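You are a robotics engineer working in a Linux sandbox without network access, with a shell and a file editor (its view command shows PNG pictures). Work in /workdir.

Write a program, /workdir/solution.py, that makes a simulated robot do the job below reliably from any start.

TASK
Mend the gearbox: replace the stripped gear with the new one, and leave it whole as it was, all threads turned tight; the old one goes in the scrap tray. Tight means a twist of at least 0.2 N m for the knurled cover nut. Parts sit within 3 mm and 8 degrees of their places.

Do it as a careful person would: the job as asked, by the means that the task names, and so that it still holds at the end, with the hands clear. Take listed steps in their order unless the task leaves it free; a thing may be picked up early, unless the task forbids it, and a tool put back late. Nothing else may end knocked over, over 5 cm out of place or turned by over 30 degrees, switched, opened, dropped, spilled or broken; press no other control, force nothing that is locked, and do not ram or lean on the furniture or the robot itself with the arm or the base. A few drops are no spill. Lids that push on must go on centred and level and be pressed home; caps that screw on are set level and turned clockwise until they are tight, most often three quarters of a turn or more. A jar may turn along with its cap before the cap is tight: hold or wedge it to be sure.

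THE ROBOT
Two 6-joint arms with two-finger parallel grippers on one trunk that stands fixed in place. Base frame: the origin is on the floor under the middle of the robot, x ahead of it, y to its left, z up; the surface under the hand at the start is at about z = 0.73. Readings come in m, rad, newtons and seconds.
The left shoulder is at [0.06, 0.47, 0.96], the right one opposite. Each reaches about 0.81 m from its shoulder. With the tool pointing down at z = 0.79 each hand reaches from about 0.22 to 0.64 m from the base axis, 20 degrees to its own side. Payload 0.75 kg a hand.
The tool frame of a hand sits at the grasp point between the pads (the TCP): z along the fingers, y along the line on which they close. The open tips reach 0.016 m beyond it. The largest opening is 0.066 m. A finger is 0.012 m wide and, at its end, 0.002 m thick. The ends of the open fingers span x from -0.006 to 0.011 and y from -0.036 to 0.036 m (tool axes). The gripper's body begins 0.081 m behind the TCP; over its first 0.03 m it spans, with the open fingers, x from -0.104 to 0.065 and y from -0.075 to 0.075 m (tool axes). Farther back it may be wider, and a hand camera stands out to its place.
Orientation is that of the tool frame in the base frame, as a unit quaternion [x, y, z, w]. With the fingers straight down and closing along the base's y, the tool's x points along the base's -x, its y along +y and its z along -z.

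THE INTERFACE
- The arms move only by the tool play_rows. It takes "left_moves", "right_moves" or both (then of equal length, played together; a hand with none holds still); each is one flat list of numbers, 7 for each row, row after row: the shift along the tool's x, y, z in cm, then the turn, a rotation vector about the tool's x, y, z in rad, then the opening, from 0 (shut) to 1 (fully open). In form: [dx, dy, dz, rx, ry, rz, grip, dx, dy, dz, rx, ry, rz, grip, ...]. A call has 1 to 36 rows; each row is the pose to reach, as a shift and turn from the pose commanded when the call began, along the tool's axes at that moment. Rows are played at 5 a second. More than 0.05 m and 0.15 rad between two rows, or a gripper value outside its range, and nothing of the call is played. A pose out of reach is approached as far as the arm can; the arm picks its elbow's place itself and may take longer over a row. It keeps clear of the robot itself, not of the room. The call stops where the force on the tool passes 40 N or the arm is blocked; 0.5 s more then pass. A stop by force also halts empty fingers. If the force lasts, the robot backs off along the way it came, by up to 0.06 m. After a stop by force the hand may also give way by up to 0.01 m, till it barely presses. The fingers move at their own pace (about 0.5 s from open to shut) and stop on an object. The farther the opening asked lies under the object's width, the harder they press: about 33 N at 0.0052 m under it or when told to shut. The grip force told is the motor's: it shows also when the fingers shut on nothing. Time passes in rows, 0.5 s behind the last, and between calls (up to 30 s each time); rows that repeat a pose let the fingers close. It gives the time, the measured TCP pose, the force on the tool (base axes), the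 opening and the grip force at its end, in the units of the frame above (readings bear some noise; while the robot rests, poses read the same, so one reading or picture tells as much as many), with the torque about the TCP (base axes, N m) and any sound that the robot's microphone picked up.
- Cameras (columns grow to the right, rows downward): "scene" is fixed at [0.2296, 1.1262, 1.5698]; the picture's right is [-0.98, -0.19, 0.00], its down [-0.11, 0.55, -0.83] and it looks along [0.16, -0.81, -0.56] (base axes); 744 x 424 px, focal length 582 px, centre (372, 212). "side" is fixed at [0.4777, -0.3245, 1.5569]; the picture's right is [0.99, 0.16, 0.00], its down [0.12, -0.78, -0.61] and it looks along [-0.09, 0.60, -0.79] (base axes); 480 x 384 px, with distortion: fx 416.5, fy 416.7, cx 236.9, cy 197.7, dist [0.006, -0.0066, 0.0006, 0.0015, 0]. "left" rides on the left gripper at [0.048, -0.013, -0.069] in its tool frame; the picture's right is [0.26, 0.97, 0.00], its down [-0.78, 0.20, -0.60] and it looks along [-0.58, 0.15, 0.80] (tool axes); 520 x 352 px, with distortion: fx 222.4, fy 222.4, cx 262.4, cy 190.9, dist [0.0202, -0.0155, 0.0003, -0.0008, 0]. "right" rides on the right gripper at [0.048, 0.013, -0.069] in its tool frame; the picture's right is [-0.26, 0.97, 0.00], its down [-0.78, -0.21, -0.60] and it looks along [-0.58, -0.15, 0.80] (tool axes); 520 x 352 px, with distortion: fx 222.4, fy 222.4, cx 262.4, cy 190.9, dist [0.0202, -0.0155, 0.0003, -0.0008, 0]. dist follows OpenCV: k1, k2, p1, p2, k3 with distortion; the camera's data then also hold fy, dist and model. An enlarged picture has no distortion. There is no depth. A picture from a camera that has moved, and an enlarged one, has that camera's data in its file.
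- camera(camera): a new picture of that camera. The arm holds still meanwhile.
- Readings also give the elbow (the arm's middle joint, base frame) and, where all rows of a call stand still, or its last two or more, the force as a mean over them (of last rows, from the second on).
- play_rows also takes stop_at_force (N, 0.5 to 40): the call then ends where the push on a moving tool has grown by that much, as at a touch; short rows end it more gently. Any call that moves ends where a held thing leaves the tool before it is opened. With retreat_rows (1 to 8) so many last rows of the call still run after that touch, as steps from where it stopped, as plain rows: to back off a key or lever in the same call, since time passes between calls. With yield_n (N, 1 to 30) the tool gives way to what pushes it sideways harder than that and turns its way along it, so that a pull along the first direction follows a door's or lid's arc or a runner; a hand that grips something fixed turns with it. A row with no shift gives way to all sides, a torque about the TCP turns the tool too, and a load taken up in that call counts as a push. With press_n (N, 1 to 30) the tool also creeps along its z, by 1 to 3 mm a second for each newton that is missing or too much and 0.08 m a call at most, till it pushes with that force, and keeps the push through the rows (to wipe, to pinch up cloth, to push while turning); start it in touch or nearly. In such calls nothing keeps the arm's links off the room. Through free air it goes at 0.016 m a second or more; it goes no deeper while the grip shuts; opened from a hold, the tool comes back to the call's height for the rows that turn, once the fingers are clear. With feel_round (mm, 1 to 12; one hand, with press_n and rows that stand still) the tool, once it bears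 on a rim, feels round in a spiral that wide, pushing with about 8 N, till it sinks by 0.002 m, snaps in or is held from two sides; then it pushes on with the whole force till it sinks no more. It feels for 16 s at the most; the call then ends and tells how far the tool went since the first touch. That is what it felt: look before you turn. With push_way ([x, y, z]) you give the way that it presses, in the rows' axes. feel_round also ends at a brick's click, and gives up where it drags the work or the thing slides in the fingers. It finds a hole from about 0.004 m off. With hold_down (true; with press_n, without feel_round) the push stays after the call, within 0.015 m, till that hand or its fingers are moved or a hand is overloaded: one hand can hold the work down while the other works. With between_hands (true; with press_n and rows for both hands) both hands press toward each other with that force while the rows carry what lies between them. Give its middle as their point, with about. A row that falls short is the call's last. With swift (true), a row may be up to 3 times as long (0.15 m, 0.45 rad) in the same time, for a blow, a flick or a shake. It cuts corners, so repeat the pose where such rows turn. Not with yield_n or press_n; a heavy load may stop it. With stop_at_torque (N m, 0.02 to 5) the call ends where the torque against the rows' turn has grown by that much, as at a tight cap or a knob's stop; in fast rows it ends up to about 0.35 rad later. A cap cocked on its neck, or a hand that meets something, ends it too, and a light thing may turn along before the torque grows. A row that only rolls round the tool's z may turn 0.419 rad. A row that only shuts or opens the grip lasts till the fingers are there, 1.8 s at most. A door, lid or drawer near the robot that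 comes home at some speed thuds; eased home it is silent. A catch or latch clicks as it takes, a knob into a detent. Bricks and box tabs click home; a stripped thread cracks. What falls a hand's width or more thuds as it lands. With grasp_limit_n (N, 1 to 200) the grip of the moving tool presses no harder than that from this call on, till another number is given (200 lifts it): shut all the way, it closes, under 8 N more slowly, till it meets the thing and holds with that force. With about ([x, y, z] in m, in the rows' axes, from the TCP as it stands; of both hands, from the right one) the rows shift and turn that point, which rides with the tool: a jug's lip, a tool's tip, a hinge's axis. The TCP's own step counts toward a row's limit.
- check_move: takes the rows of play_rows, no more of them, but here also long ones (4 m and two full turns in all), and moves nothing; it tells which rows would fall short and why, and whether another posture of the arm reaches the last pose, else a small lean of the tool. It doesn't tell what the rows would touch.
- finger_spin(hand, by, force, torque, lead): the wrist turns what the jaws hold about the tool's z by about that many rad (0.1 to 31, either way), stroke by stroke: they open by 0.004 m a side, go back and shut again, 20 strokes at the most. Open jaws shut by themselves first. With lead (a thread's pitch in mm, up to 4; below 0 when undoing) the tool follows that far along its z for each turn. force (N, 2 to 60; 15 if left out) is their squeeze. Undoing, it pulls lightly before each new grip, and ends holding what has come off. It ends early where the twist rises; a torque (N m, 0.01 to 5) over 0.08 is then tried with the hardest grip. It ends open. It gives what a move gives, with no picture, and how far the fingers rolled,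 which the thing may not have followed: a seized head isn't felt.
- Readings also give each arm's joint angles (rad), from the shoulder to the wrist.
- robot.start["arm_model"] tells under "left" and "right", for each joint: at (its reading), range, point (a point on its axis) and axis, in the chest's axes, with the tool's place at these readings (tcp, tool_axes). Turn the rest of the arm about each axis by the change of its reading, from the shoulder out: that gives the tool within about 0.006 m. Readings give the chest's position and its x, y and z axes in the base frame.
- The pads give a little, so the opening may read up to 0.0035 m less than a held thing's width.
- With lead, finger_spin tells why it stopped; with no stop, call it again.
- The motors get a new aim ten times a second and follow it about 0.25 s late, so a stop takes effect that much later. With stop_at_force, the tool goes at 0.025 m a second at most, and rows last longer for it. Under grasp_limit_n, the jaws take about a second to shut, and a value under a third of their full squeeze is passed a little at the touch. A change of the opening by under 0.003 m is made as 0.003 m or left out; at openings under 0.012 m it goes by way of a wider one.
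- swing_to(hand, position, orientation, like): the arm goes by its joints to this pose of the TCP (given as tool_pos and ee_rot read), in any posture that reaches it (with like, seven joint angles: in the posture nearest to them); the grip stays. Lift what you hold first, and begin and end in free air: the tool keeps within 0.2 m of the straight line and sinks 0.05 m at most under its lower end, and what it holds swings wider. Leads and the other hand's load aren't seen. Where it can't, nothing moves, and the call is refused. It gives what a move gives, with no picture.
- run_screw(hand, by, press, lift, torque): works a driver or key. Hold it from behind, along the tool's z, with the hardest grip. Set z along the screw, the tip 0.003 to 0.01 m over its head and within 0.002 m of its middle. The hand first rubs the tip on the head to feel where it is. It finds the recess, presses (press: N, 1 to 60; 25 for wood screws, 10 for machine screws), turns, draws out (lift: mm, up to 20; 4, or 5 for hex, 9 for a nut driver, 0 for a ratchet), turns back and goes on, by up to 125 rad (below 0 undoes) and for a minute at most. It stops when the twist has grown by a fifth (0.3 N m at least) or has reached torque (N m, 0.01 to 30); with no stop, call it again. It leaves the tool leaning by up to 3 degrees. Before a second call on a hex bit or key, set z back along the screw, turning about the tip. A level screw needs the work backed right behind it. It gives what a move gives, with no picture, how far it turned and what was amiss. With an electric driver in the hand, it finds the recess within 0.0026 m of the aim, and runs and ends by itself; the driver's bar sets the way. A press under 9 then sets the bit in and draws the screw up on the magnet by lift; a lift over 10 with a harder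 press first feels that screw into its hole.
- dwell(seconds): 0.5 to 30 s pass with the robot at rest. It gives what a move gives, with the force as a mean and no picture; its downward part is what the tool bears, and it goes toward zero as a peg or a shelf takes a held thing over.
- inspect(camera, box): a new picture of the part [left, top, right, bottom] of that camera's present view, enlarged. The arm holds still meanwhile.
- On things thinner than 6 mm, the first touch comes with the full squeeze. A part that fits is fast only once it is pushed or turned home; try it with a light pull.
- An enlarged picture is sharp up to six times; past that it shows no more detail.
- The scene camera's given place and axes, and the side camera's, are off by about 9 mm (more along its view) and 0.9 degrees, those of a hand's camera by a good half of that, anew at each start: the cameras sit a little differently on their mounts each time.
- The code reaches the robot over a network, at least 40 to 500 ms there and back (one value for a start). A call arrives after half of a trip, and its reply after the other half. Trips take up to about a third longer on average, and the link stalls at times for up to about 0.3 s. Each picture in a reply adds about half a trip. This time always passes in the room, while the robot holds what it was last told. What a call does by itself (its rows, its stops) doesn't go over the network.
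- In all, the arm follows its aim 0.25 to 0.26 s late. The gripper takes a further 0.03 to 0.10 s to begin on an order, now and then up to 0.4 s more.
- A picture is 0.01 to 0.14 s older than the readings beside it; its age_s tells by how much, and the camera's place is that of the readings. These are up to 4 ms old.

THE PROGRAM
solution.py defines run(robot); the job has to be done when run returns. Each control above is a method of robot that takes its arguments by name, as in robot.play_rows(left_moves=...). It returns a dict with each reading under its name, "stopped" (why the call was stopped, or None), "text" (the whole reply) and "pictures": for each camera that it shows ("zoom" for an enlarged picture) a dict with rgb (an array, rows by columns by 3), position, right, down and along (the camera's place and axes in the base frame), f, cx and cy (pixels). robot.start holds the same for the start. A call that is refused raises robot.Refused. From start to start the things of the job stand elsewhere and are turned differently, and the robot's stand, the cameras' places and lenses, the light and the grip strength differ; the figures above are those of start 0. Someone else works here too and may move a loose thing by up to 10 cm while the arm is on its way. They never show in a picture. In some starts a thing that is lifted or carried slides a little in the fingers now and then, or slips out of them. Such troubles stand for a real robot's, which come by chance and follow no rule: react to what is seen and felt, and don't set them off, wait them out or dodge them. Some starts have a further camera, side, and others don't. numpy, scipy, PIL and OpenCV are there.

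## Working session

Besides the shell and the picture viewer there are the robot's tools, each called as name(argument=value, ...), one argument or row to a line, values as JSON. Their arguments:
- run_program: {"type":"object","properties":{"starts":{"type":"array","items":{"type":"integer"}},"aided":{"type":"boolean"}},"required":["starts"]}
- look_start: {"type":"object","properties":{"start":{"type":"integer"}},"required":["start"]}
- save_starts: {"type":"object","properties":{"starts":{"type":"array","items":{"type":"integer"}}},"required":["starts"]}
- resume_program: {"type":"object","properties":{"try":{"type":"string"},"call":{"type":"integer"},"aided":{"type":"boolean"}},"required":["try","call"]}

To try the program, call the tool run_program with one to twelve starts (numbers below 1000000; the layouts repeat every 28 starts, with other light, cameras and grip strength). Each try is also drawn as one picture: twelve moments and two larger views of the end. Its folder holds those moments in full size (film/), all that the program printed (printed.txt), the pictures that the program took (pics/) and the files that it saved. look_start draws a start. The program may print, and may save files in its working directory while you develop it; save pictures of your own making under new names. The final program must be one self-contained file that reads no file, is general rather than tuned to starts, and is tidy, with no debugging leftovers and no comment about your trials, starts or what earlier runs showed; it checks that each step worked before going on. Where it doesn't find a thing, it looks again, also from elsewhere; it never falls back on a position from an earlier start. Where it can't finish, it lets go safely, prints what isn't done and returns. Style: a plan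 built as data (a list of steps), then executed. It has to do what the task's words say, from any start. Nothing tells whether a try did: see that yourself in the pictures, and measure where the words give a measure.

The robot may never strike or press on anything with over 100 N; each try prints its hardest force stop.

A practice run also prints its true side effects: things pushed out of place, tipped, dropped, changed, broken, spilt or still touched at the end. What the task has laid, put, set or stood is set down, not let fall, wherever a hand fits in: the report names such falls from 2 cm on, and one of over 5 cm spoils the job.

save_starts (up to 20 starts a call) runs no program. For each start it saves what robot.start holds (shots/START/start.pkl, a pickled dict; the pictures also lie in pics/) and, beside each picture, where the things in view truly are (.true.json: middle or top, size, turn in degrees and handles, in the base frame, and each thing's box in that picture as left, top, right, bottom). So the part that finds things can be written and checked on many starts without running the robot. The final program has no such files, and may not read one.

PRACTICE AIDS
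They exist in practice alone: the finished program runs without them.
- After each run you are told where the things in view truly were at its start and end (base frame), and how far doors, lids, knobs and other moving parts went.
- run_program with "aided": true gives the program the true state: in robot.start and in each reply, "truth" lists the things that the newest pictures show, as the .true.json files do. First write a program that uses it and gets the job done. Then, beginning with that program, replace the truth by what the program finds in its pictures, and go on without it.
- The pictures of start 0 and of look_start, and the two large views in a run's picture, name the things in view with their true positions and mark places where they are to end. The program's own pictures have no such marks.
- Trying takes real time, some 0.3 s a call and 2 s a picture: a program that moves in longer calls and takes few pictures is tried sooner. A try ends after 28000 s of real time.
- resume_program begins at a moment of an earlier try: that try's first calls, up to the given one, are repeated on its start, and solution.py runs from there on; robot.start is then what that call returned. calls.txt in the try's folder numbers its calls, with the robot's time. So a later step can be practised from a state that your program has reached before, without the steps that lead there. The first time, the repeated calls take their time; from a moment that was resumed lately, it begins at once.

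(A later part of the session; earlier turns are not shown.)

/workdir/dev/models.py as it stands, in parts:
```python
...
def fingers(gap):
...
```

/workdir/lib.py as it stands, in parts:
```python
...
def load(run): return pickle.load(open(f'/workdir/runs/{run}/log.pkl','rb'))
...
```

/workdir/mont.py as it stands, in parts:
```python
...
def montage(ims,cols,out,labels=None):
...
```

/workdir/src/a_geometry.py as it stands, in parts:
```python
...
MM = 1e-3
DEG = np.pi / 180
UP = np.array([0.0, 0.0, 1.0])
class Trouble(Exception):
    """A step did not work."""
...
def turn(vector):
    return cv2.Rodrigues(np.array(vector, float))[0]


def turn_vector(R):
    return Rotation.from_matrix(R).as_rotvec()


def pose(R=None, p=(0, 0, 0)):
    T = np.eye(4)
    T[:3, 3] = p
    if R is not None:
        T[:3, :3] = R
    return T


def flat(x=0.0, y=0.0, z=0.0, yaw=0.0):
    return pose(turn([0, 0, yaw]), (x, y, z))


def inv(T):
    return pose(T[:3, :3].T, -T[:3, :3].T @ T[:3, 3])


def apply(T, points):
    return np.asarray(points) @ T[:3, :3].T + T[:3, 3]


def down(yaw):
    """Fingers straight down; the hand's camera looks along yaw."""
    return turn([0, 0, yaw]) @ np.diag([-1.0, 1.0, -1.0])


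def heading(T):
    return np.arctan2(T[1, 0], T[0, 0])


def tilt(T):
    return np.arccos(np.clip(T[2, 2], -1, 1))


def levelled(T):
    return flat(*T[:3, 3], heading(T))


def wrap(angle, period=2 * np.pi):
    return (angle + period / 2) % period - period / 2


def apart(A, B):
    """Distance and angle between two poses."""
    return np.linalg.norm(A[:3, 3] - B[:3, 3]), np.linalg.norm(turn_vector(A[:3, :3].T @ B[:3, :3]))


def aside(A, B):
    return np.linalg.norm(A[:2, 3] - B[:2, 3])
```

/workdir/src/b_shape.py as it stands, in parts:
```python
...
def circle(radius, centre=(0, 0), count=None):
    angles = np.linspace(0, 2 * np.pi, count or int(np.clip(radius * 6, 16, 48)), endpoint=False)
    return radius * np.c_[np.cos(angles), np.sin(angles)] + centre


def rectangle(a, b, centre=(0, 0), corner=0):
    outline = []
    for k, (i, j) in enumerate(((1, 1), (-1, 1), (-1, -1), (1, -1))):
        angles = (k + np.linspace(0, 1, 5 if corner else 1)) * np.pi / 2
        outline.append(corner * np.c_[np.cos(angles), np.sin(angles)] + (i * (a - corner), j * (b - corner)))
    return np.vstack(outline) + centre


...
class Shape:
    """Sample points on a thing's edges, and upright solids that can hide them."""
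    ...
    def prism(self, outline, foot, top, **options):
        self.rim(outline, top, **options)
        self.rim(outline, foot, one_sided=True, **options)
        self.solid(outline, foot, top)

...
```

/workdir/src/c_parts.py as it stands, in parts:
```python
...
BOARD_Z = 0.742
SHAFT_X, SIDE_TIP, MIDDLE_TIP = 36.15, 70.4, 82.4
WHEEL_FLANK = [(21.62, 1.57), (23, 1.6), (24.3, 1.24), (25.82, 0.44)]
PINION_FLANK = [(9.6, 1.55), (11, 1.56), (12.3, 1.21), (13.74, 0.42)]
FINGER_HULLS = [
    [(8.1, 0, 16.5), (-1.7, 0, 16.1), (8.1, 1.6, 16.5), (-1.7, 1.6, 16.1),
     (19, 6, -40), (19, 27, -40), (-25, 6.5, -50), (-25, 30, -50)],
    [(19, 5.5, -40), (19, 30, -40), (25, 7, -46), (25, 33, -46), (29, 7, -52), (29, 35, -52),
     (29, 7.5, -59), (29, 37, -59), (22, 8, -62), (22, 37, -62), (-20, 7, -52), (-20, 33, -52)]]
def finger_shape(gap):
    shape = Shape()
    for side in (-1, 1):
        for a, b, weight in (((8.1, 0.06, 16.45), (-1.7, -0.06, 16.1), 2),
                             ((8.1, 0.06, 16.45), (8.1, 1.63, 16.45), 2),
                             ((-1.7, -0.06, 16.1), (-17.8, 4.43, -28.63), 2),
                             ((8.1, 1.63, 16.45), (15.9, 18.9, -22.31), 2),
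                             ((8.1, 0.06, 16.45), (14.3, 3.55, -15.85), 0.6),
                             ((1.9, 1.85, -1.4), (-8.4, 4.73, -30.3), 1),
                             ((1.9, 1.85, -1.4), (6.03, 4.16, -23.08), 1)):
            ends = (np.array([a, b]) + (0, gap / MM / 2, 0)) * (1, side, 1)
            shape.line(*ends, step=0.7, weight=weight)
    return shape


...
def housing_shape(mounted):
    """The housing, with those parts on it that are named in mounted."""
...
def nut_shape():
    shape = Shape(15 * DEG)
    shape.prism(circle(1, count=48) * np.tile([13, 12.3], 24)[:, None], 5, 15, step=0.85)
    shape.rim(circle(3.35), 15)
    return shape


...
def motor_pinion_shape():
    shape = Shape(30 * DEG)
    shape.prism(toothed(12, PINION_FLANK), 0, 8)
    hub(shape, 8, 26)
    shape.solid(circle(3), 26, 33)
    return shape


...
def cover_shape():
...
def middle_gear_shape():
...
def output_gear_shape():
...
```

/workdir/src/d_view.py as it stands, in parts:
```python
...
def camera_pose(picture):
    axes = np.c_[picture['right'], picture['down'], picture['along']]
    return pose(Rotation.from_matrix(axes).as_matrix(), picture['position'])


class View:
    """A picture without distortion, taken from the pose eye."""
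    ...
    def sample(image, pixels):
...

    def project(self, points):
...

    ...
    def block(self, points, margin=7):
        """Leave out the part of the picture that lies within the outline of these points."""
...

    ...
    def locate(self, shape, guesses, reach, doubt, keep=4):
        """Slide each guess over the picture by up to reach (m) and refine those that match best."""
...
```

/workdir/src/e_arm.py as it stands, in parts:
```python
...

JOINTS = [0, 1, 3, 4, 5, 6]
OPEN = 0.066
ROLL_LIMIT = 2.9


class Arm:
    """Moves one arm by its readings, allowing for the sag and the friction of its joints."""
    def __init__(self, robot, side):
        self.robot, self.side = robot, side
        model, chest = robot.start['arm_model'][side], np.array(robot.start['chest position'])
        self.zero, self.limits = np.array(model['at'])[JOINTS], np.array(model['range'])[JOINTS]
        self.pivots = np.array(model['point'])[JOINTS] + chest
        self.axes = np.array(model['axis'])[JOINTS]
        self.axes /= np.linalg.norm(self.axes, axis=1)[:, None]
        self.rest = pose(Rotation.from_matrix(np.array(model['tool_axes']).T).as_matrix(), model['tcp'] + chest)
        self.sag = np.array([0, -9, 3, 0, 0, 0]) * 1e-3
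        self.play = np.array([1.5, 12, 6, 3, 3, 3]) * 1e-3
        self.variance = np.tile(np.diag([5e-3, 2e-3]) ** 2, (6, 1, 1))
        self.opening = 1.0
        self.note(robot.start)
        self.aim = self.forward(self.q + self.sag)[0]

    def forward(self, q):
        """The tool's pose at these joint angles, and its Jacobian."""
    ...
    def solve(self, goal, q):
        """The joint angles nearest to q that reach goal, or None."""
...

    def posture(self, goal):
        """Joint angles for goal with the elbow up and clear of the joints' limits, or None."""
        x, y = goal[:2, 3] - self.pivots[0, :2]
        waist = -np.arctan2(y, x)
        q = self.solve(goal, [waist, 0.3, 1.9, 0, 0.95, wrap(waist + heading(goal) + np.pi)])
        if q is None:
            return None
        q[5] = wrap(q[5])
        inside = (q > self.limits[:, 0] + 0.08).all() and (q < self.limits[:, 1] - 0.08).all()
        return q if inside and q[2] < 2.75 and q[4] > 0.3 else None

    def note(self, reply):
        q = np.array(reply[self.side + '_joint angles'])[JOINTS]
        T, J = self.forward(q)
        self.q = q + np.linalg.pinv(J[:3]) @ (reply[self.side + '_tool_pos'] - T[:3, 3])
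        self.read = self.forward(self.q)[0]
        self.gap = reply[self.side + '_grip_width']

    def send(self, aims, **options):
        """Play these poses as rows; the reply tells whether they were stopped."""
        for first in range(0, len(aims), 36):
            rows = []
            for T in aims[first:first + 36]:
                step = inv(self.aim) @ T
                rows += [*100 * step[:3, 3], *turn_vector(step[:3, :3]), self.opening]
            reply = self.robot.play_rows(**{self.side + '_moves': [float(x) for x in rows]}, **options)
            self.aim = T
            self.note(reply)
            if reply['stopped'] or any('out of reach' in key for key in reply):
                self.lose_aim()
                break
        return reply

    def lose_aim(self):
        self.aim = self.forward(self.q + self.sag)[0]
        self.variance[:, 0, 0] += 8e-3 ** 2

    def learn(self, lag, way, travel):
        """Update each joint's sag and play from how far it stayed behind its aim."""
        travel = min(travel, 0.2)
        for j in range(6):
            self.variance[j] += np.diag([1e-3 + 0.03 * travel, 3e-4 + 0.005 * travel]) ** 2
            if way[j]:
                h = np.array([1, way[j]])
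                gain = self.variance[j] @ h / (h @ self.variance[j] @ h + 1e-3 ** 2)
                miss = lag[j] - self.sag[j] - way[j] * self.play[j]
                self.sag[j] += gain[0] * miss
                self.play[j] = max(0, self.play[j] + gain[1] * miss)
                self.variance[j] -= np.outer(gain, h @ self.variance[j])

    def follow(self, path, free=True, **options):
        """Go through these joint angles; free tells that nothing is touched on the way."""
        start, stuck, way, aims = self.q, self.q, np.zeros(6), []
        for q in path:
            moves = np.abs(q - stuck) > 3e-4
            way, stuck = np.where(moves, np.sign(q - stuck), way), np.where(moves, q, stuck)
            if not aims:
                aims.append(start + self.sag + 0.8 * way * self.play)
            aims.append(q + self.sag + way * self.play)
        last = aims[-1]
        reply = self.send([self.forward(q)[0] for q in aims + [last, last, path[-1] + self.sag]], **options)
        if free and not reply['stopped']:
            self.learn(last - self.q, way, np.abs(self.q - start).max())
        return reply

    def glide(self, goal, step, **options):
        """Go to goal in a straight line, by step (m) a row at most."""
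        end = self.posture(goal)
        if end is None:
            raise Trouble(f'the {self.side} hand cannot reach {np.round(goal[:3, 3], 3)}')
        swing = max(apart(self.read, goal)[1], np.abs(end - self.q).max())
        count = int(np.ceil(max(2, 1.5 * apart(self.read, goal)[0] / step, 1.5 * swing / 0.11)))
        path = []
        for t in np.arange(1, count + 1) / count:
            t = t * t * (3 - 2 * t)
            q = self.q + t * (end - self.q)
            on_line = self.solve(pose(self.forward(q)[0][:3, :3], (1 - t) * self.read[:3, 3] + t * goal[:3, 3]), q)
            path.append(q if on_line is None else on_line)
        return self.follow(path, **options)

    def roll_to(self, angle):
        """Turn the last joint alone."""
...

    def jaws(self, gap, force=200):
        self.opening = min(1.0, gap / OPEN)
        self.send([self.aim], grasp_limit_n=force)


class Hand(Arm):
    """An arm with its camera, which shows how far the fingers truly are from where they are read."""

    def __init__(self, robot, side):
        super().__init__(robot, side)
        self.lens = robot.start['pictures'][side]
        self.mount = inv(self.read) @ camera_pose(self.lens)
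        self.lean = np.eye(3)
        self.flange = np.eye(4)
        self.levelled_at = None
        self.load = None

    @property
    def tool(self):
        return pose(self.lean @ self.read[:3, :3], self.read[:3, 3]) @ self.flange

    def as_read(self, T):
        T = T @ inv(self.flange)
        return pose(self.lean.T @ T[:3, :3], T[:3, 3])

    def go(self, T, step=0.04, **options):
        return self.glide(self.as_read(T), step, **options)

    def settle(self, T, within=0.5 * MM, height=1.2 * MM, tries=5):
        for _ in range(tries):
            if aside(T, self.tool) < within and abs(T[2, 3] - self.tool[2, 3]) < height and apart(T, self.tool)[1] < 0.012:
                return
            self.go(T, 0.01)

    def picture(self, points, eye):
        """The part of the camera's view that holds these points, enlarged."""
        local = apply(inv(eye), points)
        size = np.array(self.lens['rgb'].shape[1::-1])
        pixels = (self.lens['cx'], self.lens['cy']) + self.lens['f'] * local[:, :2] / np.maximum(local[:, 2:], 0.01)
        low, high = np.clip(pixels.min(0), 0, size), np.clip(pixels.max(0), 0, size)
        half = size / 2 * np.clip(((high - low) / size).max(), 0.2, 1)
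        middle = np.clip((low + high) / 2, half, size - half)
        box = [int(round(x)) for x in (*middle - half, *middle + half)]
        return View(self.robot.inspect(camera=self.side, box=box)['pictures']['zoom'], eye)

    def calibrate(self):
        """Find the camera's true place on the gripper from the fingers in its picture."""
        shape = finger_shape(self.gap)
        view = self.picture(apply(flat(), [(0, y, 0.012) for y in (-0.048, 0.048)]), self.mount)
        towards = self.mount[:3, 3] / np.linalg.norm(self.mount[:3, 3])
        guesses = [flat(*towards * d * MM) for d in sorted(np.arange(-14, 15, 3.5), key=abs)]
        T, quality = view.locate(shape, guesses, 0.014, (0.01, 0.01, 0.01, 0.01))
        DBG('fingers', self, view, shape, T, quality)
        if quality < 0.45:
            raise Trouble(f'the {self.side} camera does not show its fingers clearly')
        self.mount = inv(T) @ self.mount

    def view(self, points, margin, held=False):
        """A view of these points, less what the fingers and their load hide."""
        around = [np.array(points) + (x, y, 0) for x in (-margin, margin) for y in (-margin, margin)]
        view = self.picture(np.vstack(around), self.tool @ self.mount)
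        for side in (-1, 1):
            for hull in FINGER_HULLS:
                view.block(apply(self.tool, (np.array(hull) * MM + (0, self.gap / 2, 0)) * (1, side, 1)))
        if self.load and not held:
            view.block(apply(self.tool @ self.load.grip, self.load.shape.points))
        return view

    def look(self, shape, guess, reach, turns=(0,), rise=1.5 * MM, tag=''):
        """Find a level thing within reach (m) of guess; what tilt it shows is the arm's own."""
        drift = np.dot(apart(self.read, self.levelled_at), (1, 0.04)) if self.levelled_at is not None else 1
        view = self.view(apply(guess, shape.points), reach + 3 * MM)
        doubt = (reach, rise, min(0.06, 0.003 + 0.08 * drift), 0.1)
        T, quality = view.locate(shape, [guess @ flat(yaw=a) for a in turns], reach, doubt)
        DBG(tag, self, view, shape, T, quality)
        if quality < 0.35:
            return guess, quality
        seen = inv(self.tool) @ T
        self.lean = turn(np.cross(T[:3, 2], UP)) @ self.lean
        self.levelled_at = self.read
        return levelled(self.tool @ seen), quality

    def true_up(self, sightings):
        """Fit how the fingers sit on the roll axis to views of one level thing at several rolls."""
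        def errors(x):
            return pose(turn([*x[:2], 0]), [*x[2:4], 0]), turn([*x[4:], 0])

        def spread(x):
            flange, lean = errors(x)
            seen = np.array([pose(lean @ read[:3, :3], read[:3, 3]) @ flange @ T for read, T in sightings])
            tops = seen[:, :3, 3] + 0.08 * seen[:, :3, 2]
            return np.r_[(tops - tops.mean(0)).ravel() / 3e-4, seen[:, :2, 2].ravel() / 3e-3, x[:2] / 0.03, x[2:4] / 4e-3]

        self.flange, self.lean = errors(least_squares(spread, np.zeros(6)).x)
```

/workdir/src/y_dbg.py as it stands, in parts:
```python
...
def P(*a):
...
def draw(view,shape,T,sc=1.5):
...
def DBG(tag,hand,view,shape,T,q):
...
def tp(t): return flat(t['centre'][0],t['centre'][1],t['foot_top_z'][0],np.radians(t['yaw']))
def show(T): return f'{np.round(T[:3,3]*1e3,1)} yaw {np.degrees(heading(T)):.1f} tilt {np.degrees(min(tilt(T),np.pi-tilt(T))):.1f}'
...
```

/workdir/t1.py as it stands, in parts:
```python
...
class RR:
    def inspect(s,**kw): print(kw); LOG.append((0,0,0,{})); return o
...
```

View /workdir/v/a.png

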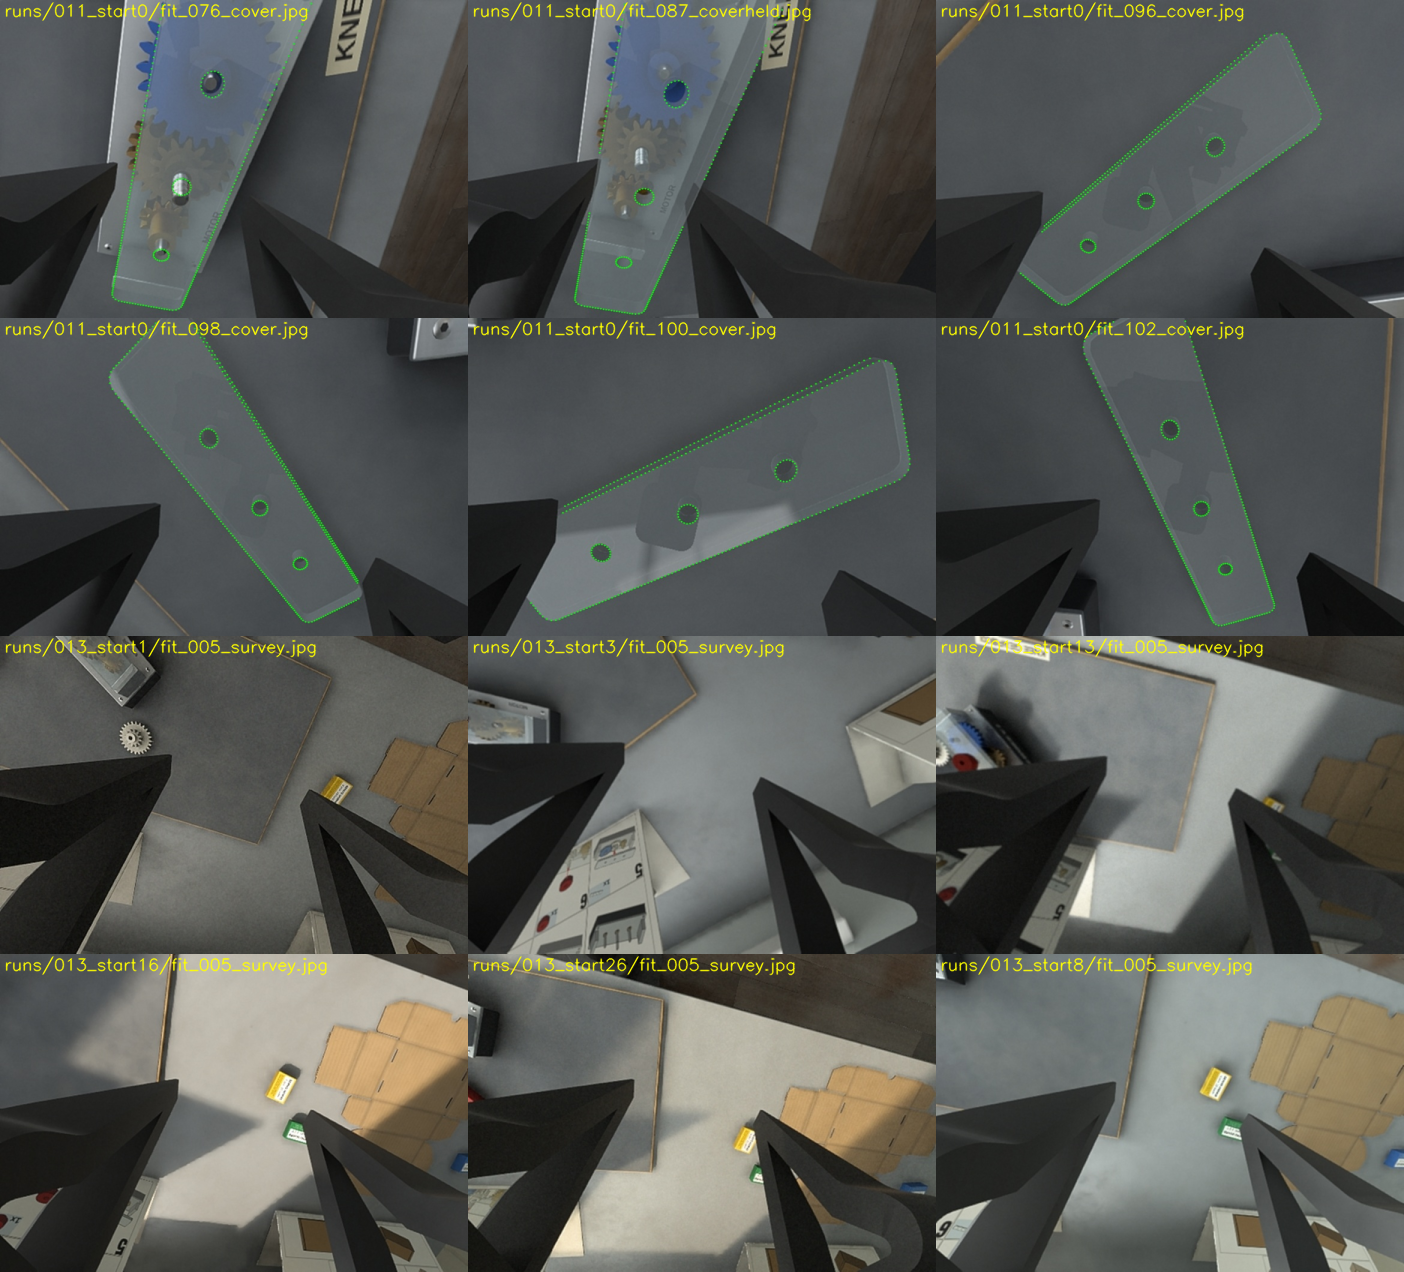

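```bash
cd /workdir && cat > src/f_things.py <<'E'
# ---------------------------------------------------------------- the things, and how they are spotted from afar

RED, BLUE, TAN, LIGHT = (1, -0.5, -0.5), (-1, 0, 1), (1, 0, -1), (0.2, 0.2, 0.2)


@dataclass(eq=False)
class Thing:
    """Sizes are in mm. Its outline, at the height level, stands out in colour; with either_way, also by lack of it."""
    name: str
    shape: Shape
    size: tuple
    level: float
    colour: tuple
    either_way: bool = False
    pose: np.ndarray = None

    @property
    def round(self):
        return self.size[0] == self.size[1]

    @property
    def outline(self):
        return circle(self.size[0] / 2) if self.round else rectangle(self.size[0] / 2, self.size[1] / 2)

    def spot(self, view, centre, reach, count=3):
        """The likeliest poses within reach (m) of centre, from the view as it would look from straight above."""
        cell, z = np.clip(self.size[0] / 20, 1.5, 4) * MM, BOARD_Z + self.level * MM
        pad = int(np.hypot(*self.size[:2]) / 2 * MM / cell) + 2
        steps = np.arange(-int(reach / cell) - pad, int(reach / cell) + pad + 1) * cell
        xs, ys = np.meshgrid(centre[0] + steps, centre[1] + steps)
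        pixels = view.project(np.dstack([xs, ys, 0 * xs + z]))
        seen = (pixels > 2).all(2) & (pixels < view.size - 3).all(2) & (view.sample(view.blocked, pixels) == 0)
        tint = cv2.GaussianBlur(np.log(view.rgb + np.float32(20)) @ np.float32(self.colour), (0, 0), 0.8)
        tint = cv2.GaussianBlur(view.sample(tint, pixels), (0, 0), 0.8)
        slope = (cv2.Sobel(tint, cv2.CV_32F, 1, 0) + 1j * cv2.Sobel(tint, cv2.CV_32F, 0, 1)) / 8
        power = 2 if self.either_way else 1
        strength = np.abs(slope) ** 2 / (np.abs(slope) ** 2 + max(0.004, 5 * np.median(np.abs(slope[seen]))) ** 2)
        field = seen * strength * np.exp(1j * power * np.angle(slope))
        field = cv2.GaussianBlur(np.dstack([field.real, field.imag]).astype(np.float32), (0, 0), 1.2)
        rim = Shape()
        rim.rim(self.outline, 0, one_sided=True, step=1)
        yaws = [0] if self.round else np.linspace(0, np.pi, min(120, int(1.6 * pad)), endpoint=False)
        scores = []
        for yaw in yaws:
            points, normals = (rim.edges[:, k:k + 2] @ (1, 1j) * np.exp(1j * yaw) for k in (0, 6))
            stencil, inward = np.zeros((2 * pad + 1, 2 * pad + 1, 2), np.float32), (-normals) ** power / len(points)
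            cells = np.round(np.c_[points.imag, points.real] / cell).astype(int) + pad
            np.add.at(stencil, tuple(cells.T), np.c_[inward.real, inward.imag])
            scores.append(cv2.matchTemplate(field, stencil, cv2.TM_CCORR))
        best, which = np.max(scores, 0), np.argmax(scores, 0)
        peaks = np.argwhere(best >= cv2.dilate(best, np.ones((pad, pad))))
        peaks = sorted(peaks, key=lambda at: -best[tuple(at)])[:count]
        return [(flat(xs[0, j + pad], ys[i + pad, 0], BOARD_Z, yaws[which[i, j]]), best[i, j]) for i, j in peaks]
E
sed -i '1s/.*/from dataclasses import dataclass\nfrom functools import lru_cache/' src/a_geometry.py
cat > t3.py <<'E'
import json,pickle,glob,time,sys
src=''.join(open('/workdir/src/'+f).read() for f in ('a_geometry.py','b_shape.py','c_parts.py','d_view.py','e_arm.py','f_things.py','y_dbg.py'))
exec(src)
TH=[Thing('gearbox housing',None,(152,70,87),36,LIGHT,True),Thing('new gear',None,(48,48,26),8,LIGHT),Thing('scrap tray',None,(85,110,22),20,RED),
Thing('knurled cover nut',None,(26,26,15),87,RED),Thing('grey project board',None,(640,320,0),-2,TAN,True)]
def views(s):
    st=pickle.load(open(f'shots/{s}/start.pkl','rb'))
    tr={}
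    for f in glob.glob(f'shots/{s}/pics/*.true.json'):
        for t in json.load(open(f))['things']: tr[t['name']]=t
    for side in ('left','right'):
        p=st['pictures'][side]; eye=camera_pose(p)
        tool=pose(Rotation.from_quat(st[side+'_ee_rot']).as_matrix(),st[side+'_tool_pos'])
        v=View(p,eye)
        for sd in (-1,1):
            for hull in FINGER_HULLS: v.block(apply(tool,(np.array(hull)*MM+(0,.033,0))*(1,sd,1)),25)
        here=[t for t in json.load(open(f'shots/{s}/pics/000_{side}.true.json'))['things'] if 'box' in t and t['name'] in ('new gear','knurled cover nut','servo horn pack','scrap tray','output gear') and min(t['box'][:2])>1 and t['box'][2]<518 and t['box'][3]<350]
        if here and len(sys.argv)>1:
            def res(x):
                v.eye=pose(turn(x)@eye[:3,:3],eye[:3,3])
                return np.r_[np.concatenate([v.project(np.array(t['centre']))-np.reshape(t['box'],(2,2)).mean(0) for t in here]),x*30]
            res(least_squares(res,np.zeros(3)).x)
        yield side,v,tr,bool(here)
R={t.name:[] for t in TH}; tm={t.name:0 for t in TH}
for s in range(28):
    for side,v,tr,ok in views(s):
        for t in TH:
            if t.name not in tr or not ok: continue
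            T=tp(tr[t.name]); T[2,3]=BOARD_Z
            px=v.project(apply(T,np.c_[t.outline*MM,np.full(len(t.outline),t.level*MM)]))
            px=np.vstack([px+(np.roll(px,1,0)-px)*a for a in np.arange(0,1,.05)])
            ins=(px>0).all(1)&(px<v.size-1).all(1); ins[ins]=v.blocked[px[ins,1].astype(int),px[ins,0].astype(int)]==0
            if ins.mean()<(0.35 if 'board' in t.name else 0.75): continue
            t0=time.time()
            c=t.spot(v,tr['gearbox housing']['centre'][:2],0.13,5) if 'board' in t.name else t.spot(v,(0.4,0.03),0.38,5)
            tm[t.name]=time.time()-t0
            d=[aside(T,G) for G,_ in c]; k=int(np.argmin(d))
            R[t.name].append(f"{s}{side[0]}:"+(f"#{k} {d[k]*1e3:.0f}mm"+('' if t.round else f" {np.degrees(wrap(heading(T)-heading(c[k][0]),np.pi)):.0f}d")+f" {c[k][1]:.2f}/{c[1 if k==0 else 0][1] if len(c)>1 else 0:.2f}" if d[k]<0.06 else f'MISS {c[0][1]:.2f}'))
for n in R: print(n,round(tm[n],2),' | '.join(R[n]))
E
python3 t3.py 1
```

```text
gearbox housing 0.12 2l:#0 31mm -19d 0.32/0.30 | 6l:#0 5mm -3d 0.43/0.24 | 7l:#0 38mm -21d 0.30/0.29 | 7r:#4 17mm -1d 0.25/0.31 | 8l:#0 4mm -2d 0.38/0.25 | 8r:#0 2mm -2d 0.34/0.31 | 10l:#0 4mm -4d 0.30/0.29 | 12l:#0 1mm 1d 0.38/0.22 | 13l:#0 25mm -6d 0.36/0.25 | 14l:#0 4mm 2d 0.41/0.24 | 15l:#0 9mm -2d 0.51/0.30 | 17l:#0 4mm 2d 0.34/0.30 | 20r:#3 4mm -1d 0.29/0.32 | 21l:#0 6mm -0d 0.50/0.38 | 22l:#0 7mm -2d 0.34/0.24 | 23r:#0 4mm -0d 0.34/0.32 | 24l:#0 4mm -2d 0.37/0.33 | 25r:#1 4mm 2d 0.29/0.32 | 26l:#0 44mm -11d 0.32/0.30
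new gear 0.03 0l:#0 4mm 0.60/0.44 | 1l:#0 5mm 0.83/0.45 | 1r:#0 9mm 0.78/0.35 | 4r:#0 7mm 0.72/0.38 | 5r:#0 5mm 0.72/0.40 | 6r:#0 2mm 0.80/0.37 | 7l:#1 56mm 0.39/0.42 | 8l:#0 4mm 0.68/0.47 | 8r:#0 3mm 0.75/0.50 | 9l:#0 6mm 0.77/0.52 | 10l:#0 7mm 0.69/0.50 | 10r:#0 2mm 0.79/0.45 | 11l:#0 2mm 0.54/0.49 | 11r:#0 2mm 0.76/0.36 | 13r:#0 12mm 0.77/0.41 | 14r:#0 11mm 0.77/0.46 | 15r:#0 7mm 0.77/0.36 | 16l:#0 4mm 0.47/0.43 | 16r:#0 3mm 0.72/0.51 | 17l:#0 7mm 0.76/0.64 | 17r:#0 8mm 0.69/0.27 | 18r:#0 7mm 0.77/0.48 | 19r:#0 3mm 0.70/0.41 | 20l:#0 5mm 0.76/0.53 | 20r:#0 4mm 0.84/0.39 | 21l:#0 3mm 0.71/0.53 | 21r:#0 3mm 0.64/0.43 | 22r:#0 9mm 0.68/0.42 | 23r:#0 7mm 0.69/0.42 | 24l:#0 4mm 0.69/0.55 | 24r:#0 3mm 0.74/0.40 | 25r:#0 5mm 0.69/0.45 | 26r:#0 13mm 0.76/0.42 | 27r:#0 5mm 0.78/0.44
scrap tray 0.1 0r:#0 3mm 0d 0.74/0.30 | 1r:#0 10mm -2d 0.89/0.35 | 2r:#0 12mm -2d 0.88/0.29 | 3r:#0 6mm -2d 0.75/0.21 | 4r:#0 9mm -1d 0.65/0.30 | 5r:#0 12mm 0d 0.86/0.28 | 6r:#0 6mm 0d 0.90/0.39 | 7r:#0 5mm -3d 0.84/0.29 | 8r:#0 6mm -2d 0.92/0.31 | 9r:#0 9mm 0d 0.90/0.41 | 10r:#0 3mm -3d 0.93/0.29 | 11r:#0 4mm 1d 0.79/0.29 | 13r:#0 7mm 1d 0.89/0.34 | 14r:#0 9mm 1d 0.92/0.34 | 15l:#0 8mm 2d 0.55/0.28 | 15r:#0 5mm 2d 0.86/0.29 | 16r:#0 5mm -1d 0.93/0.33 | 17l:#0 8mm 4d 0.66/0.29 | 17r:#0 4mm 4d 0.88/0.32 | 18r:#0 8mm -3d 0.74/0.39 | 20r:#0 10mm -1d 0.87/0.40 | 21r:#0 8mm -1d 0.88/0.33 | 22r:#0 6mm -2d 0.70/0.30 | 23r:#0 9mm 4d 0.81/0.38 | 24r:#0 4mm 1d 0.73/0.39 | 25r:#0 11mm -4d 0.90/0.37 | 27r:#0 3mm 2d 0.64/0.31
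knurled cover nut 0.06 0l:#0 1mm 0.97/0.57 | 2l:#0 39mm 0.64/0.57 | 2r:#0 10mm 0.93/0.62 | 4r:#2 51mm 0.72/0.93 | 6l:#0 5mm 0.95/0.95 | 6r:#0 1mm 0.94/0.79 | 7l:#1 4mm 0.65/0.90 | 7r:#0 5mm 0.96/0.66 | 8l:#0 2mm 0.98/0.94 | 8r:#0 5mm 0.97/0.72 | 10l:#2 4mm 0.94/0.95 | 11l:#0 2mm 0.98/0.96 | 12l:#0 4mm 0.95/0.35 | 13l:#2 12mm 0.91/0.93 | 14l:#0 2mm 0.96/0.68 | 15l:#0 3mm 0.97/0.90 | 16l:#0 0mm 0.97/0.91 | 16r:#0 3mm 0.96/0.57 | 19l:#0 2mm 0.97/0.53 | 20l:#0 3mm 0.97/0.74 | 20r:#0 1mm 0.97/0.92 | 21l:#0 1mm 0.98/0.96 | 22l:#0 2mm 0.68/0.42 | 23r:#0 3mm 0.96/0.92 | 24l:#0 5mm 0.96/0.93 | 25r:#0 2mm 0.97/0.94 | 26l:#2 3mm 0.64/0.92
grey project board 0.43 0l:#0 0mm 0d 0.29/0.00 | 0r:#0 9mm 0d 0.22/0.00 | 1l:#0 7mm 1d 0.21/0.00 | 7l:#0 19mm 2d 0.21/0.00 | 7r:#0 4mm -2d 0.33/0.00 | 9l:#0 5mm -2d 0.29/0.00 | 10l:#0 11mm 0d 0.21/0.00 | 13l:#0 11mm -7d 0.32/0.00 | 13r:#0 12mm 2d 0.29/0.00 | 15l:#0 7mm -1d 0.24/0.00 | 15r:#0 14mm -1d 0.22/0.00 | 17l:MISS 0.17 | 18l:#0 3mm -0d 0.25/0.00 | 21l:#0 7mm 1d 0.21/0.00 | 24l:#0 15mm -0d 0.21/0.00 | 26l:#0 11mm 5d 0.27/0.00 | 26r:#0 5mm -6d 0.28/0.00 | 27r:#0 2mm 1d 0.30/0.00
```

```bash
cd /workdir && cat > t4.py <<'E'
import pickle,types
src=''.join(open('/workdir/src/'+f).read() for f in ('a_geometry.py','b_shape.py','c_parts.py','d_view.py','e_arm.py','f_things.py','y_dbg.py'))
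exec(src)
st=pickle.load(open('shots/0/start.pkl','rb'))
A=Arm(types.SimpleNamespace(start=st),'left')
print(A.pivots,A.axes,A.limits,A.zero,A.rest,sep='\n')
for r in (0.3,0.5,0.58,0.6,0.605,0.61):
    T=pose(down(0),(0.06+r,0.47,0.8)); print(r,A.posture(T))
print([k for k in st if k not in('pictures','text','arm_model')])
# tray model
from mont import montage
def tray_shape():
    shape=Shape(np.pi)
    shape.prism(rectangle(42.5,55,corner=7),0,22)
    return shape
import json
ims=[]
for s in (1,2,5,6,8,10):
    st=pickle.load(open(f'shots/{s}/start.pkl','rb')); p=st['pictures']['right']; v=View(p,camera_pose(p))
    t=[t for t in json.load(open(f'shots/{s}/pics/000_right.true.json'))['things'] if t['name']=='scrap tray'][0]
    S=tray_shape(); T,q=v.locate(S,[tp(t)],0.03,(0.03,0.006,0.06,0.1)); print(s,round(q,2),show(inv(tp(t))@T))
    im=draw(v,S,T,3); c=(v.project(T[:3,3])*3).astype(int); im=cv2.copyMakeBorder(im,250,250,250,250,0); ims.append(im[c[1]+30:c[1]+470,c[0]+30:c[0]+470])
montage(ims,3,'v/a.png')
E
python3 t4.py
```

```text
[[0.0601 0.47   0.9119]
 [0.0601 0.47   0.96  ]
 [0.002  0.4827 1.26  ]
 [0.1971 0.44   1.2701]
 [0.2947 0.4186 1.2751]
 [0.2934 0.419  1.1704]]
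[[ 0.      0.     -1.    ]
 [ 0.214   0.9768  0.    ]
 [ 0.214   0.9768  0.    ]
 [-0.9756  0.2137 -0.0503]
 [ 0.2139  0.9769  0.001 ]
 [ 0.0124 -0.0037  0.9999]]
[[-3.0543  3.0543]
 [-1.8151  1.2217]
 [ 0.0349  3.1067]
 [-3.0543  3.0543]
 [-1.8326  2.1991]
 [-3.0543  3.0543]]
[ 0.2155 -0.3916  1.912  -0.001   1.6341  0.214 ]
[[-0.9999  0.0009 -0.0116  0.2923]
 [ 0.0008  1.      0.0037  0.4194]
 [ 0.0116  0.0037 -0.9999  1.0754]
 [ 0.      0.      0.      1.    ]]
0.3 [ 0.0001  0.212   2.2917 -0.      0.6388 -0.0006]
0.5 [-0.      0.7065  1.387  -0.      1.0489 -0.0007]
0.58 [-0.      1.0239  0.7667 -0.0001  1.3518 -0.0007]
0.6 None
0.605 None
0.61 None
['stopped', 't', 'left_tool_pos', 'left_ee_rot', 'left_force', 'left_ft_torque', 'left_grip_width', 'left_grip_force', 'left_joint angles', 'left_elbow', 'right_tool_pos', 'right_ee_rot', 'right_force', 'right_ft_torque', 'right_grip_width', 'right_grip_force', 'right_joint angles', 'right_elbow', 'chest position', 'chest axes']
1 0.93 [  4.6 -12.2  -3.1] yaw -0.5 tilt 2.2
2 0.63 [13.7 16.5 17.8] yaw 0.6 tilt 4.9
5 0.93 [-9.4  1.5 -3.7] yaw 3.4 tilt 1.9
6 0.92 [-6.8 -4.3 -8.4] yaw 2.0 tilt 1.0
8 0.78 [ 15.9   9.2 -12.7] yaw -1.3 tilt 0.8
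10 0.85 [-23.8  -2.5 -26.8] yaw -0.8 tilt 4.0
```

View /workdir/v/a.png

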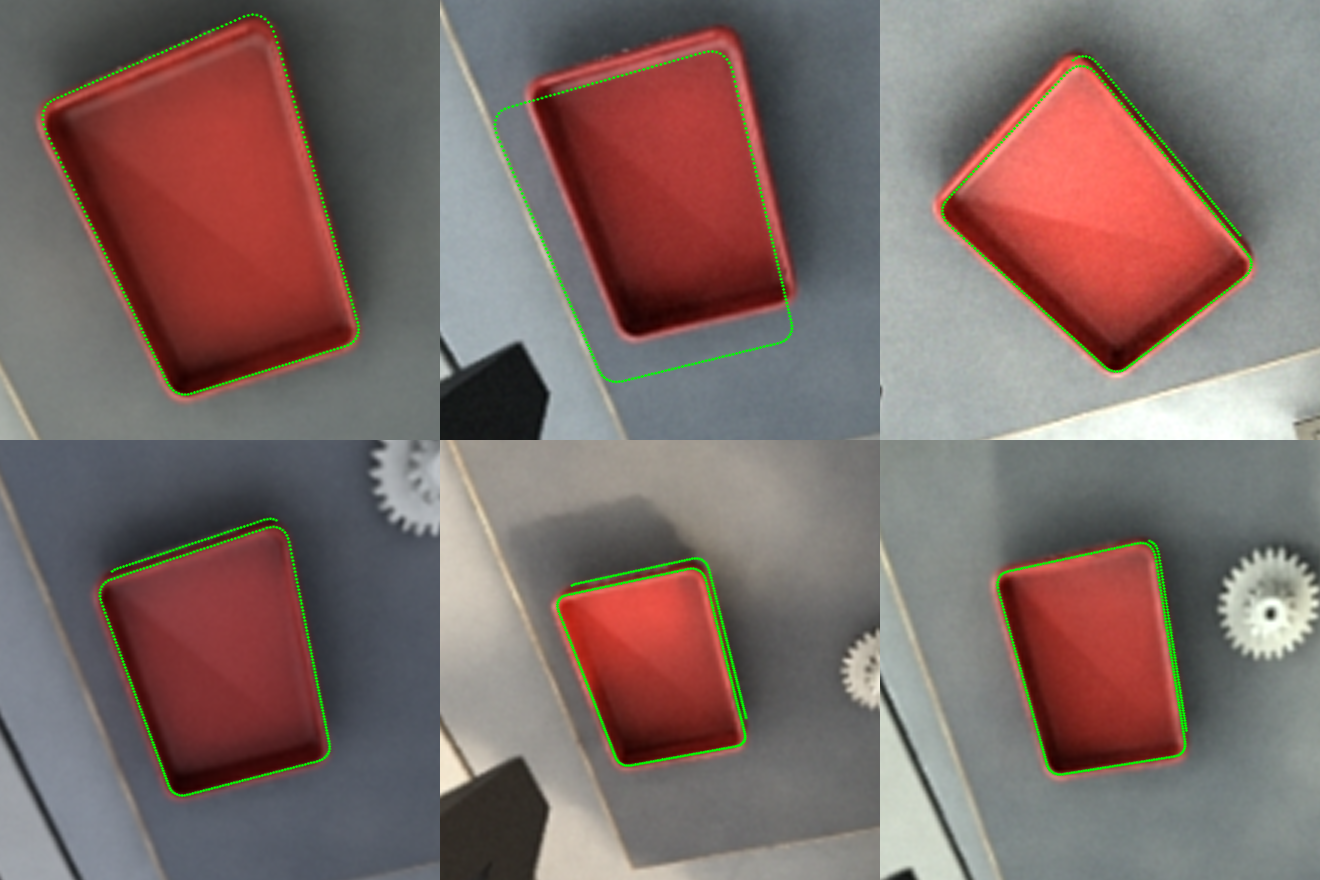

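```bash
cd /workdir && python3 - <<'E'
import re
p='src/e_arm.py'; s=open(p).read()
i=s.index('class Hand(Arm):')
arm=s[:i]
arm=arm.replace("""JOINTS = [0, 1, 3, 4, 5, 6]
OPEN = 0.066
ROLL_LIMIT = 2.9
""","""JOINTS = [0, 1, 3, 4, 5, 6]
OPEN = 66
HARDEST = 200
""")
arm=arm.replace("""        self.sag = np.array([0, -9""","""        self.stretch = np.linalg.norm(np.diff(self.pivots[[1, 2, 4]], axis=0), axis=1).sum()
        self.length = np.linalg.norm(self.rest[:3, 3] - self.pivots[4])
        self.sag = np.array([0, -9""")
a=arm.index('    def posture('); b=arm.index('    def note(')
arm=arm[:a]+'''    def posture(self, goal):
        """Joint angles for goal with the elbow up and clear of the joints' limits, or None."""
        wrist = goal[:3, 3] - self.length * goal[:3, 2] - self.pivots[1]
        waist, span = -np.arctan2(wrist[1], wrist[0]), np.linalg.norm(wrist)
        if span > self.stretch - 1.5 * MM:
            return None
        bend = np.arccos(span / self.stretch)
        shoulder, elbow = np.arccos(wrist[2] / span) - bend - 0.2, 2 * bend + 0.2
        q = self.solve(goal, [waist, shoulder, elbow, 0, np.pi - shoulder - elbow, wrap(waist + heading(goal) + np.pi)])
        if q is None:
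            return None
        q[5] = wrap(q[5])
        inside = (q > self.limits[:, 0] + 0.08).all() and (q < self.limits[:, 1] - 0.08).all()
        return q if inside and q[4] > 0.25 else None

'''+arm[b:]
arm=arm.replace("self.gap = reply[self.side + '_grip_width']","self.gap = reply[self.side + '_grip_width'] / MM")
a=arm.index('    def send('); b=arm.index('    def learn(')
arm=arm[:a]+'''    def send(self, aims, **options):
        """Play these poses as rows. The only stop that is no trouble is one at a torque asked for."""
        for first in range(0, len(aims), 36):
            rows = []
            for T in aims[first:first + 36]:
                step = inv(self.aim) @ T
                rows += [*100 * step[:3, 3], *turn_vector(step[:3, :3]), self.opening]
            try:
                reply = self.robot.play_rows(**{self.side + '_moves': [float(x) for x in rows]}, **options)
            except self.robot.Refused as refusal:
                raise Trouble(f'a move was refused: {refusal}')
            self.aim = T
            self.note(reply)
            if reply['stopped'] or any('out of reach' in key for key in reply):
                self.aim = self.read
                self.variance[:, 0, 0] += 8e-3 ** 2
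                if 'torque' not in (reply['stopped'] or ''):
                    raise Trouble(f"the {self.side} hand stopped: {reply['stopped'] or 'out of reach'}")
                break
        return reply

'''+arm[b:]
arm=arm.replace("""        if free and not reply['stopped']:
            self.learn(last - self.q, way, np.abs(self.q - start).max())
        return reply
""","""        if free:
            self.learn(last - self.q, way, np.abs(self.q - start).max())
""").replace("reply = self.send([self.forward(q)[0] for q in aims + [last, last, path[-1] + self.sag]], **options)","self.send([self.forward(q)[0] for q in aims + [last, last, path[-1] + self.sag]])").replace("def follow(self, path, free=True, **options):","def follow(self, path, free):").replace("def glide(self, goal, step, **options):","def glide(self, goal, step, free):").replace("return self.follow(path, **options)","self.follow(path, free)")
arm=arm.replace('''    def jaws(self, gap, force=200):
        self.opening = min(1.0, gap / OPEN)
        self.send([self.aim], grasp_limit_n=force)
''','''    def jaws(self, gap, force=HARDEST):
        if gap == 0 or self.opening != gap / OPEN:
            self.opening = gap / OPEN
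            self.send([self.aim], grasp_limit_n=force)
''')
hand='''class Hand(Arm):
    """An arm with its camera, which shows how far the fingers truly are from where they are read."""

    def __init__(self, robot, side):
        self.load = None
        super().__init__(robot, side)
        self.outward = 1 if side == 'left' else -1
        self.home = pose(down(0), (0.28, 0.42 * self.outward, 1.05))
        self.lens = robot.start['pictures'][side]
        self.mount = inv(self.read) @ camera_pose(self.lens)
        self.lean, self.rise, self.flange = np.eye(3), 0.0, np.eye(4)
        self.levelled_at = None

    @property
    def tool(self):
        return pose(self.lean @ self.read[:3, :3], self.read[:3, 3] + self.rise * UP) @ self.flange

    @property
    def eye(self):
        return self.tool @ self.mount

    def as_read(self, T):
        T = T @ inv(self.flange)
        return pose(self.lean.T @ T[:3, :3], T[:3, 3] - self.rise * UP)

    def note(self, reply):
        super().note(reply)
        if self.load:
            self.load.pose = self.tool @ self.load.grip

    def slack(self, tools):
        """For many poses at once: how far the arm stays short of its full stretch, and its roll."""
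        wrists = tools[:, :3, 3] - self.length * tools[:, :3, 2] @ self.lean - self.pivots[1]
        rolls = np.arctan2(-tools[:, 0, 1], tools[:, 1, 1]) - np.arctan2(wrists[:, 1], wrists[:, 0])
        return self.stretch - np.linalg.norm(wrists, axis=1), wrap(rolls)

    def go(self, T, step=0.04, free=True):
        self.glide(self.as_read(T), step, free)
        if self.load and self.gap < self.load.width - 5:
            raise Trouble(f'the {self.load.name} slipped out of the fingers')

    def carry(self, T, step=0.01, free=True):
        """Bring the load to T; tells by how much (mm) it stayed higher."""
        self.go(T @ inv(self.load.grip), step, free)
        return (self.load.pose[2, 3] - T[2, 3]) / MM

    def settle(self, T, within=0.7 * MM):
        for _ in range(4):
            if aside(T, self.tool) < within and apart(T, self.tool)[0] < 2 * within and apart(T, self.tool)[1] < DEG:
                return
            self.go(T, 0.01)

    def twist(self, centre, start, angle, pace, **options):
        """From the pose start, turn clockwise round the upright through centre and follow the thread."""
        path, count = [self.q], int(np.ceil(abs(angle) / pace))
        for a in np.arange(1, count + 1) * angle / count:
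            T = flat(*centre[:2], -a / (2 * np.pi) * PITCH * MM, -a) @ flat(*-centre[:2]) @ start
            path.append(self.solve(self.as_read(T), path[-1]))
            if path[-1] is None:
                raise Trouble(f'the {self.side} hand cannot turn the nut where it is')
        return self.send([self.forward(q + self.sag)[0] for q in path[1:] + path[-1:] * (count < 36)], **options)

    def picture(self, points, eye):
        """The part of the camera's view that holds these points, enlarged; all of it for no points."""
        size = np.array(self.lens['rgb'].shape[1::-1])
        low, high = 0 * size, size
        if points is not None:
            local = apply(inv(eye), points)
            pixels = (self.lens['cx'], self.lens['cy']) + self.lens['f'] * local[:, :2] / np.maximum(local[:, 2:], 0.01)
            low, high = np.clip(pixels.min(0), 0, size), np.clip(pixels.max(0), 0, size)
        half = size / 2 * np.clip(((high - low) / size).max(), 0.2, 1)
        middle = np.clip((low + high) / 2, half, size - half)
        box = [int(round(x)) for x in (*middle - half, *middle + half)]
        return View(self.robot.inspect(camera=self.side, box=box)['pictures']['zoom'], eye)

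    def calibrate(self):
        """Find the camera's true place on the gripper from the fingers in its picture."""
        shape, mount = finger_shape(self.gap), self.mount
        towards = mount[:3, 3] / np.linalg.norm(mount[:3, 3])
        for span, reach, depths in ((0.07, 0.025, range(-21, 22, 3)), (0.046, 0.002, (0, -2, 2))):
            view = self.picture([(0, y, 0.012) for y in (-span, span)], mount)
            guesses = [flat(*towards * d * MM) for d in sorted(depths, key=abs)]
            T, quality = view.locate(shape, guesses, reach, (0.01, 0.01, 0.01, 0.01), keep=8)
            DBG('fingers', self, view, shape, T, quality)
            mount = inv(T) @ mount
        if quality < 0.65:
            raise Trouble(f'the {self.side} camera does not show its fingers clearly')
        self.mount = mount

    def view(self, points=None, margin=0.0, of_load=False):
        """A view of these points, less what the fingers and their load hide."""
        if points is not None:
            points = np.vstack([points + (x, y, 0) for x in (-margin, margin) for y in (-margin, margin)])
        view = self.picture(points, self.eye)
        for side in (-1, 1):
            for hull in FINGER_HULLS:
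                view.block(apply(self.tool, (np.array(hull) + (0, self.gap / 2, 0)) * (MM, side * MM, MM)))
        if self.load and not of_load:
            edges = apply(self.load.pose, self.load.shape.points)
            for piece in edges[:, None] if self.load.clear else [edges]:
                view.block(piece)
        return view

    def sight(self, thing, guess, reach, rise, lean, turns=None):
        """Fit a thing within reach (m) of guess; it may be off by rise in height and by lean in tilt."""
        view = self.view(apply(guess, thing.shape.points), reach + 3 * MM, thing is self.load)
        guesses = [guess @ flat(yaw=a) for a in (thing.turns if turns is None else turns)]
        T, quality = view.locate(thing.shape, guesses, reach, (reach, rise, lean, 0.1))
        DBG(thing.name, self, view, thing.shape, T, quality)
        return T if quality > thing.enough else None

    def look(self, thing, guess, reach, turns=None):
        """Find a level thing of known height; what it shows of tilt and height is the arm's own error."""
        drift = 1 if self.levelled_at is None else np.dot(apart(self.read, self.levelled_at), (1, 0.04))
        T = self.sight(thing, guess, reach, min(8, 0.5 + 20 * drift) * MM, min(0.06, 0.003 + 0.08 * drift), turns)
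        if T is None:
            return None
        seen = inv(self.tool) @ T
        self.lean = turn(np.cross(T[:3, 2], UP)) @ self.lean
        self.rise += (guess - self.tool @ seen)[2, 3]
        self.levelled_at = self.read
        if self.load:
            self.load.pose = self.tool @ self.load.grip
        return levelled(self.tool @ seen)

    def check_load(self):
        """Measure how the load sits in the fingers."""
        part, held = self.load, self.load.pose
        for shift, pitch in ((0, 0), (4, 0), (0, 12), (0, -12), (8, 0), (-4, 0)):
            slid = pose(turn([0, pitch * DEG, 0]), PAD + shift * MM * UP) @ flat(*-PAD)
            T = self.sight(part, self.tool @ slid @ inv(self.tool) @ held, 4 * MM, 2 * MM, 0.06)
            if T is not None:
                part.pose, part.grip = T, inv(self.tool) @ T
                return
        raise Trouble(f'the {part.name} is not in the fingers as it should be')

    def true_up(self, sightings):
        """Fit how the fingers sit on the roll axis to views of one level thing at several rolls."""
        def errors(x):
            return pose(turn([*x[:2], 0]), [*x[2:4], 0]), turn([*x[4:], 0])

        def spread(x):
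            flange, lean = errors(x)
            seen = np.array([pose(lean @ read[:3, :3], read[:3, 3]) @ flange @ T for read, T in sightings])
            tops = seen[:, :3, 3] + 0.08 * seen[:, :3, 2]
            return np.r_[(tops - tops.mean(0)).ravel() / 3e-4, seen[:, :2, 2].ravel() / 3e-3,
                         x[:2] / 0.03, x[2:4] / 4e-3]

        self.flange, self.lean = errors(least_squares(spread, np.zeros(6)).x)


'''
open(p,'w').write(arm+hand)
p='src/c_parts.py'; s=open(p).read()
s=s.replace("SHAFT_X, SIDE_TIP, MIDDLE_TIP = 36.15, 70.4, 82.4\n","SHAFT_X, SIDE_TIP, MIDDLE_TIP = 36.15, 70.4, 82.4\nTEETH_TOP, NUT_HOME, PITCH = 45, 72, 1.0\nPAD = np.array([2.5, 0, 11]) * MM\n").replace("(0, gap / MM / 2, 0)","(0, gap / 2, 0)")
open(p,'w').write(s)
p='src/a_geometry.py'; s=open(p).read()
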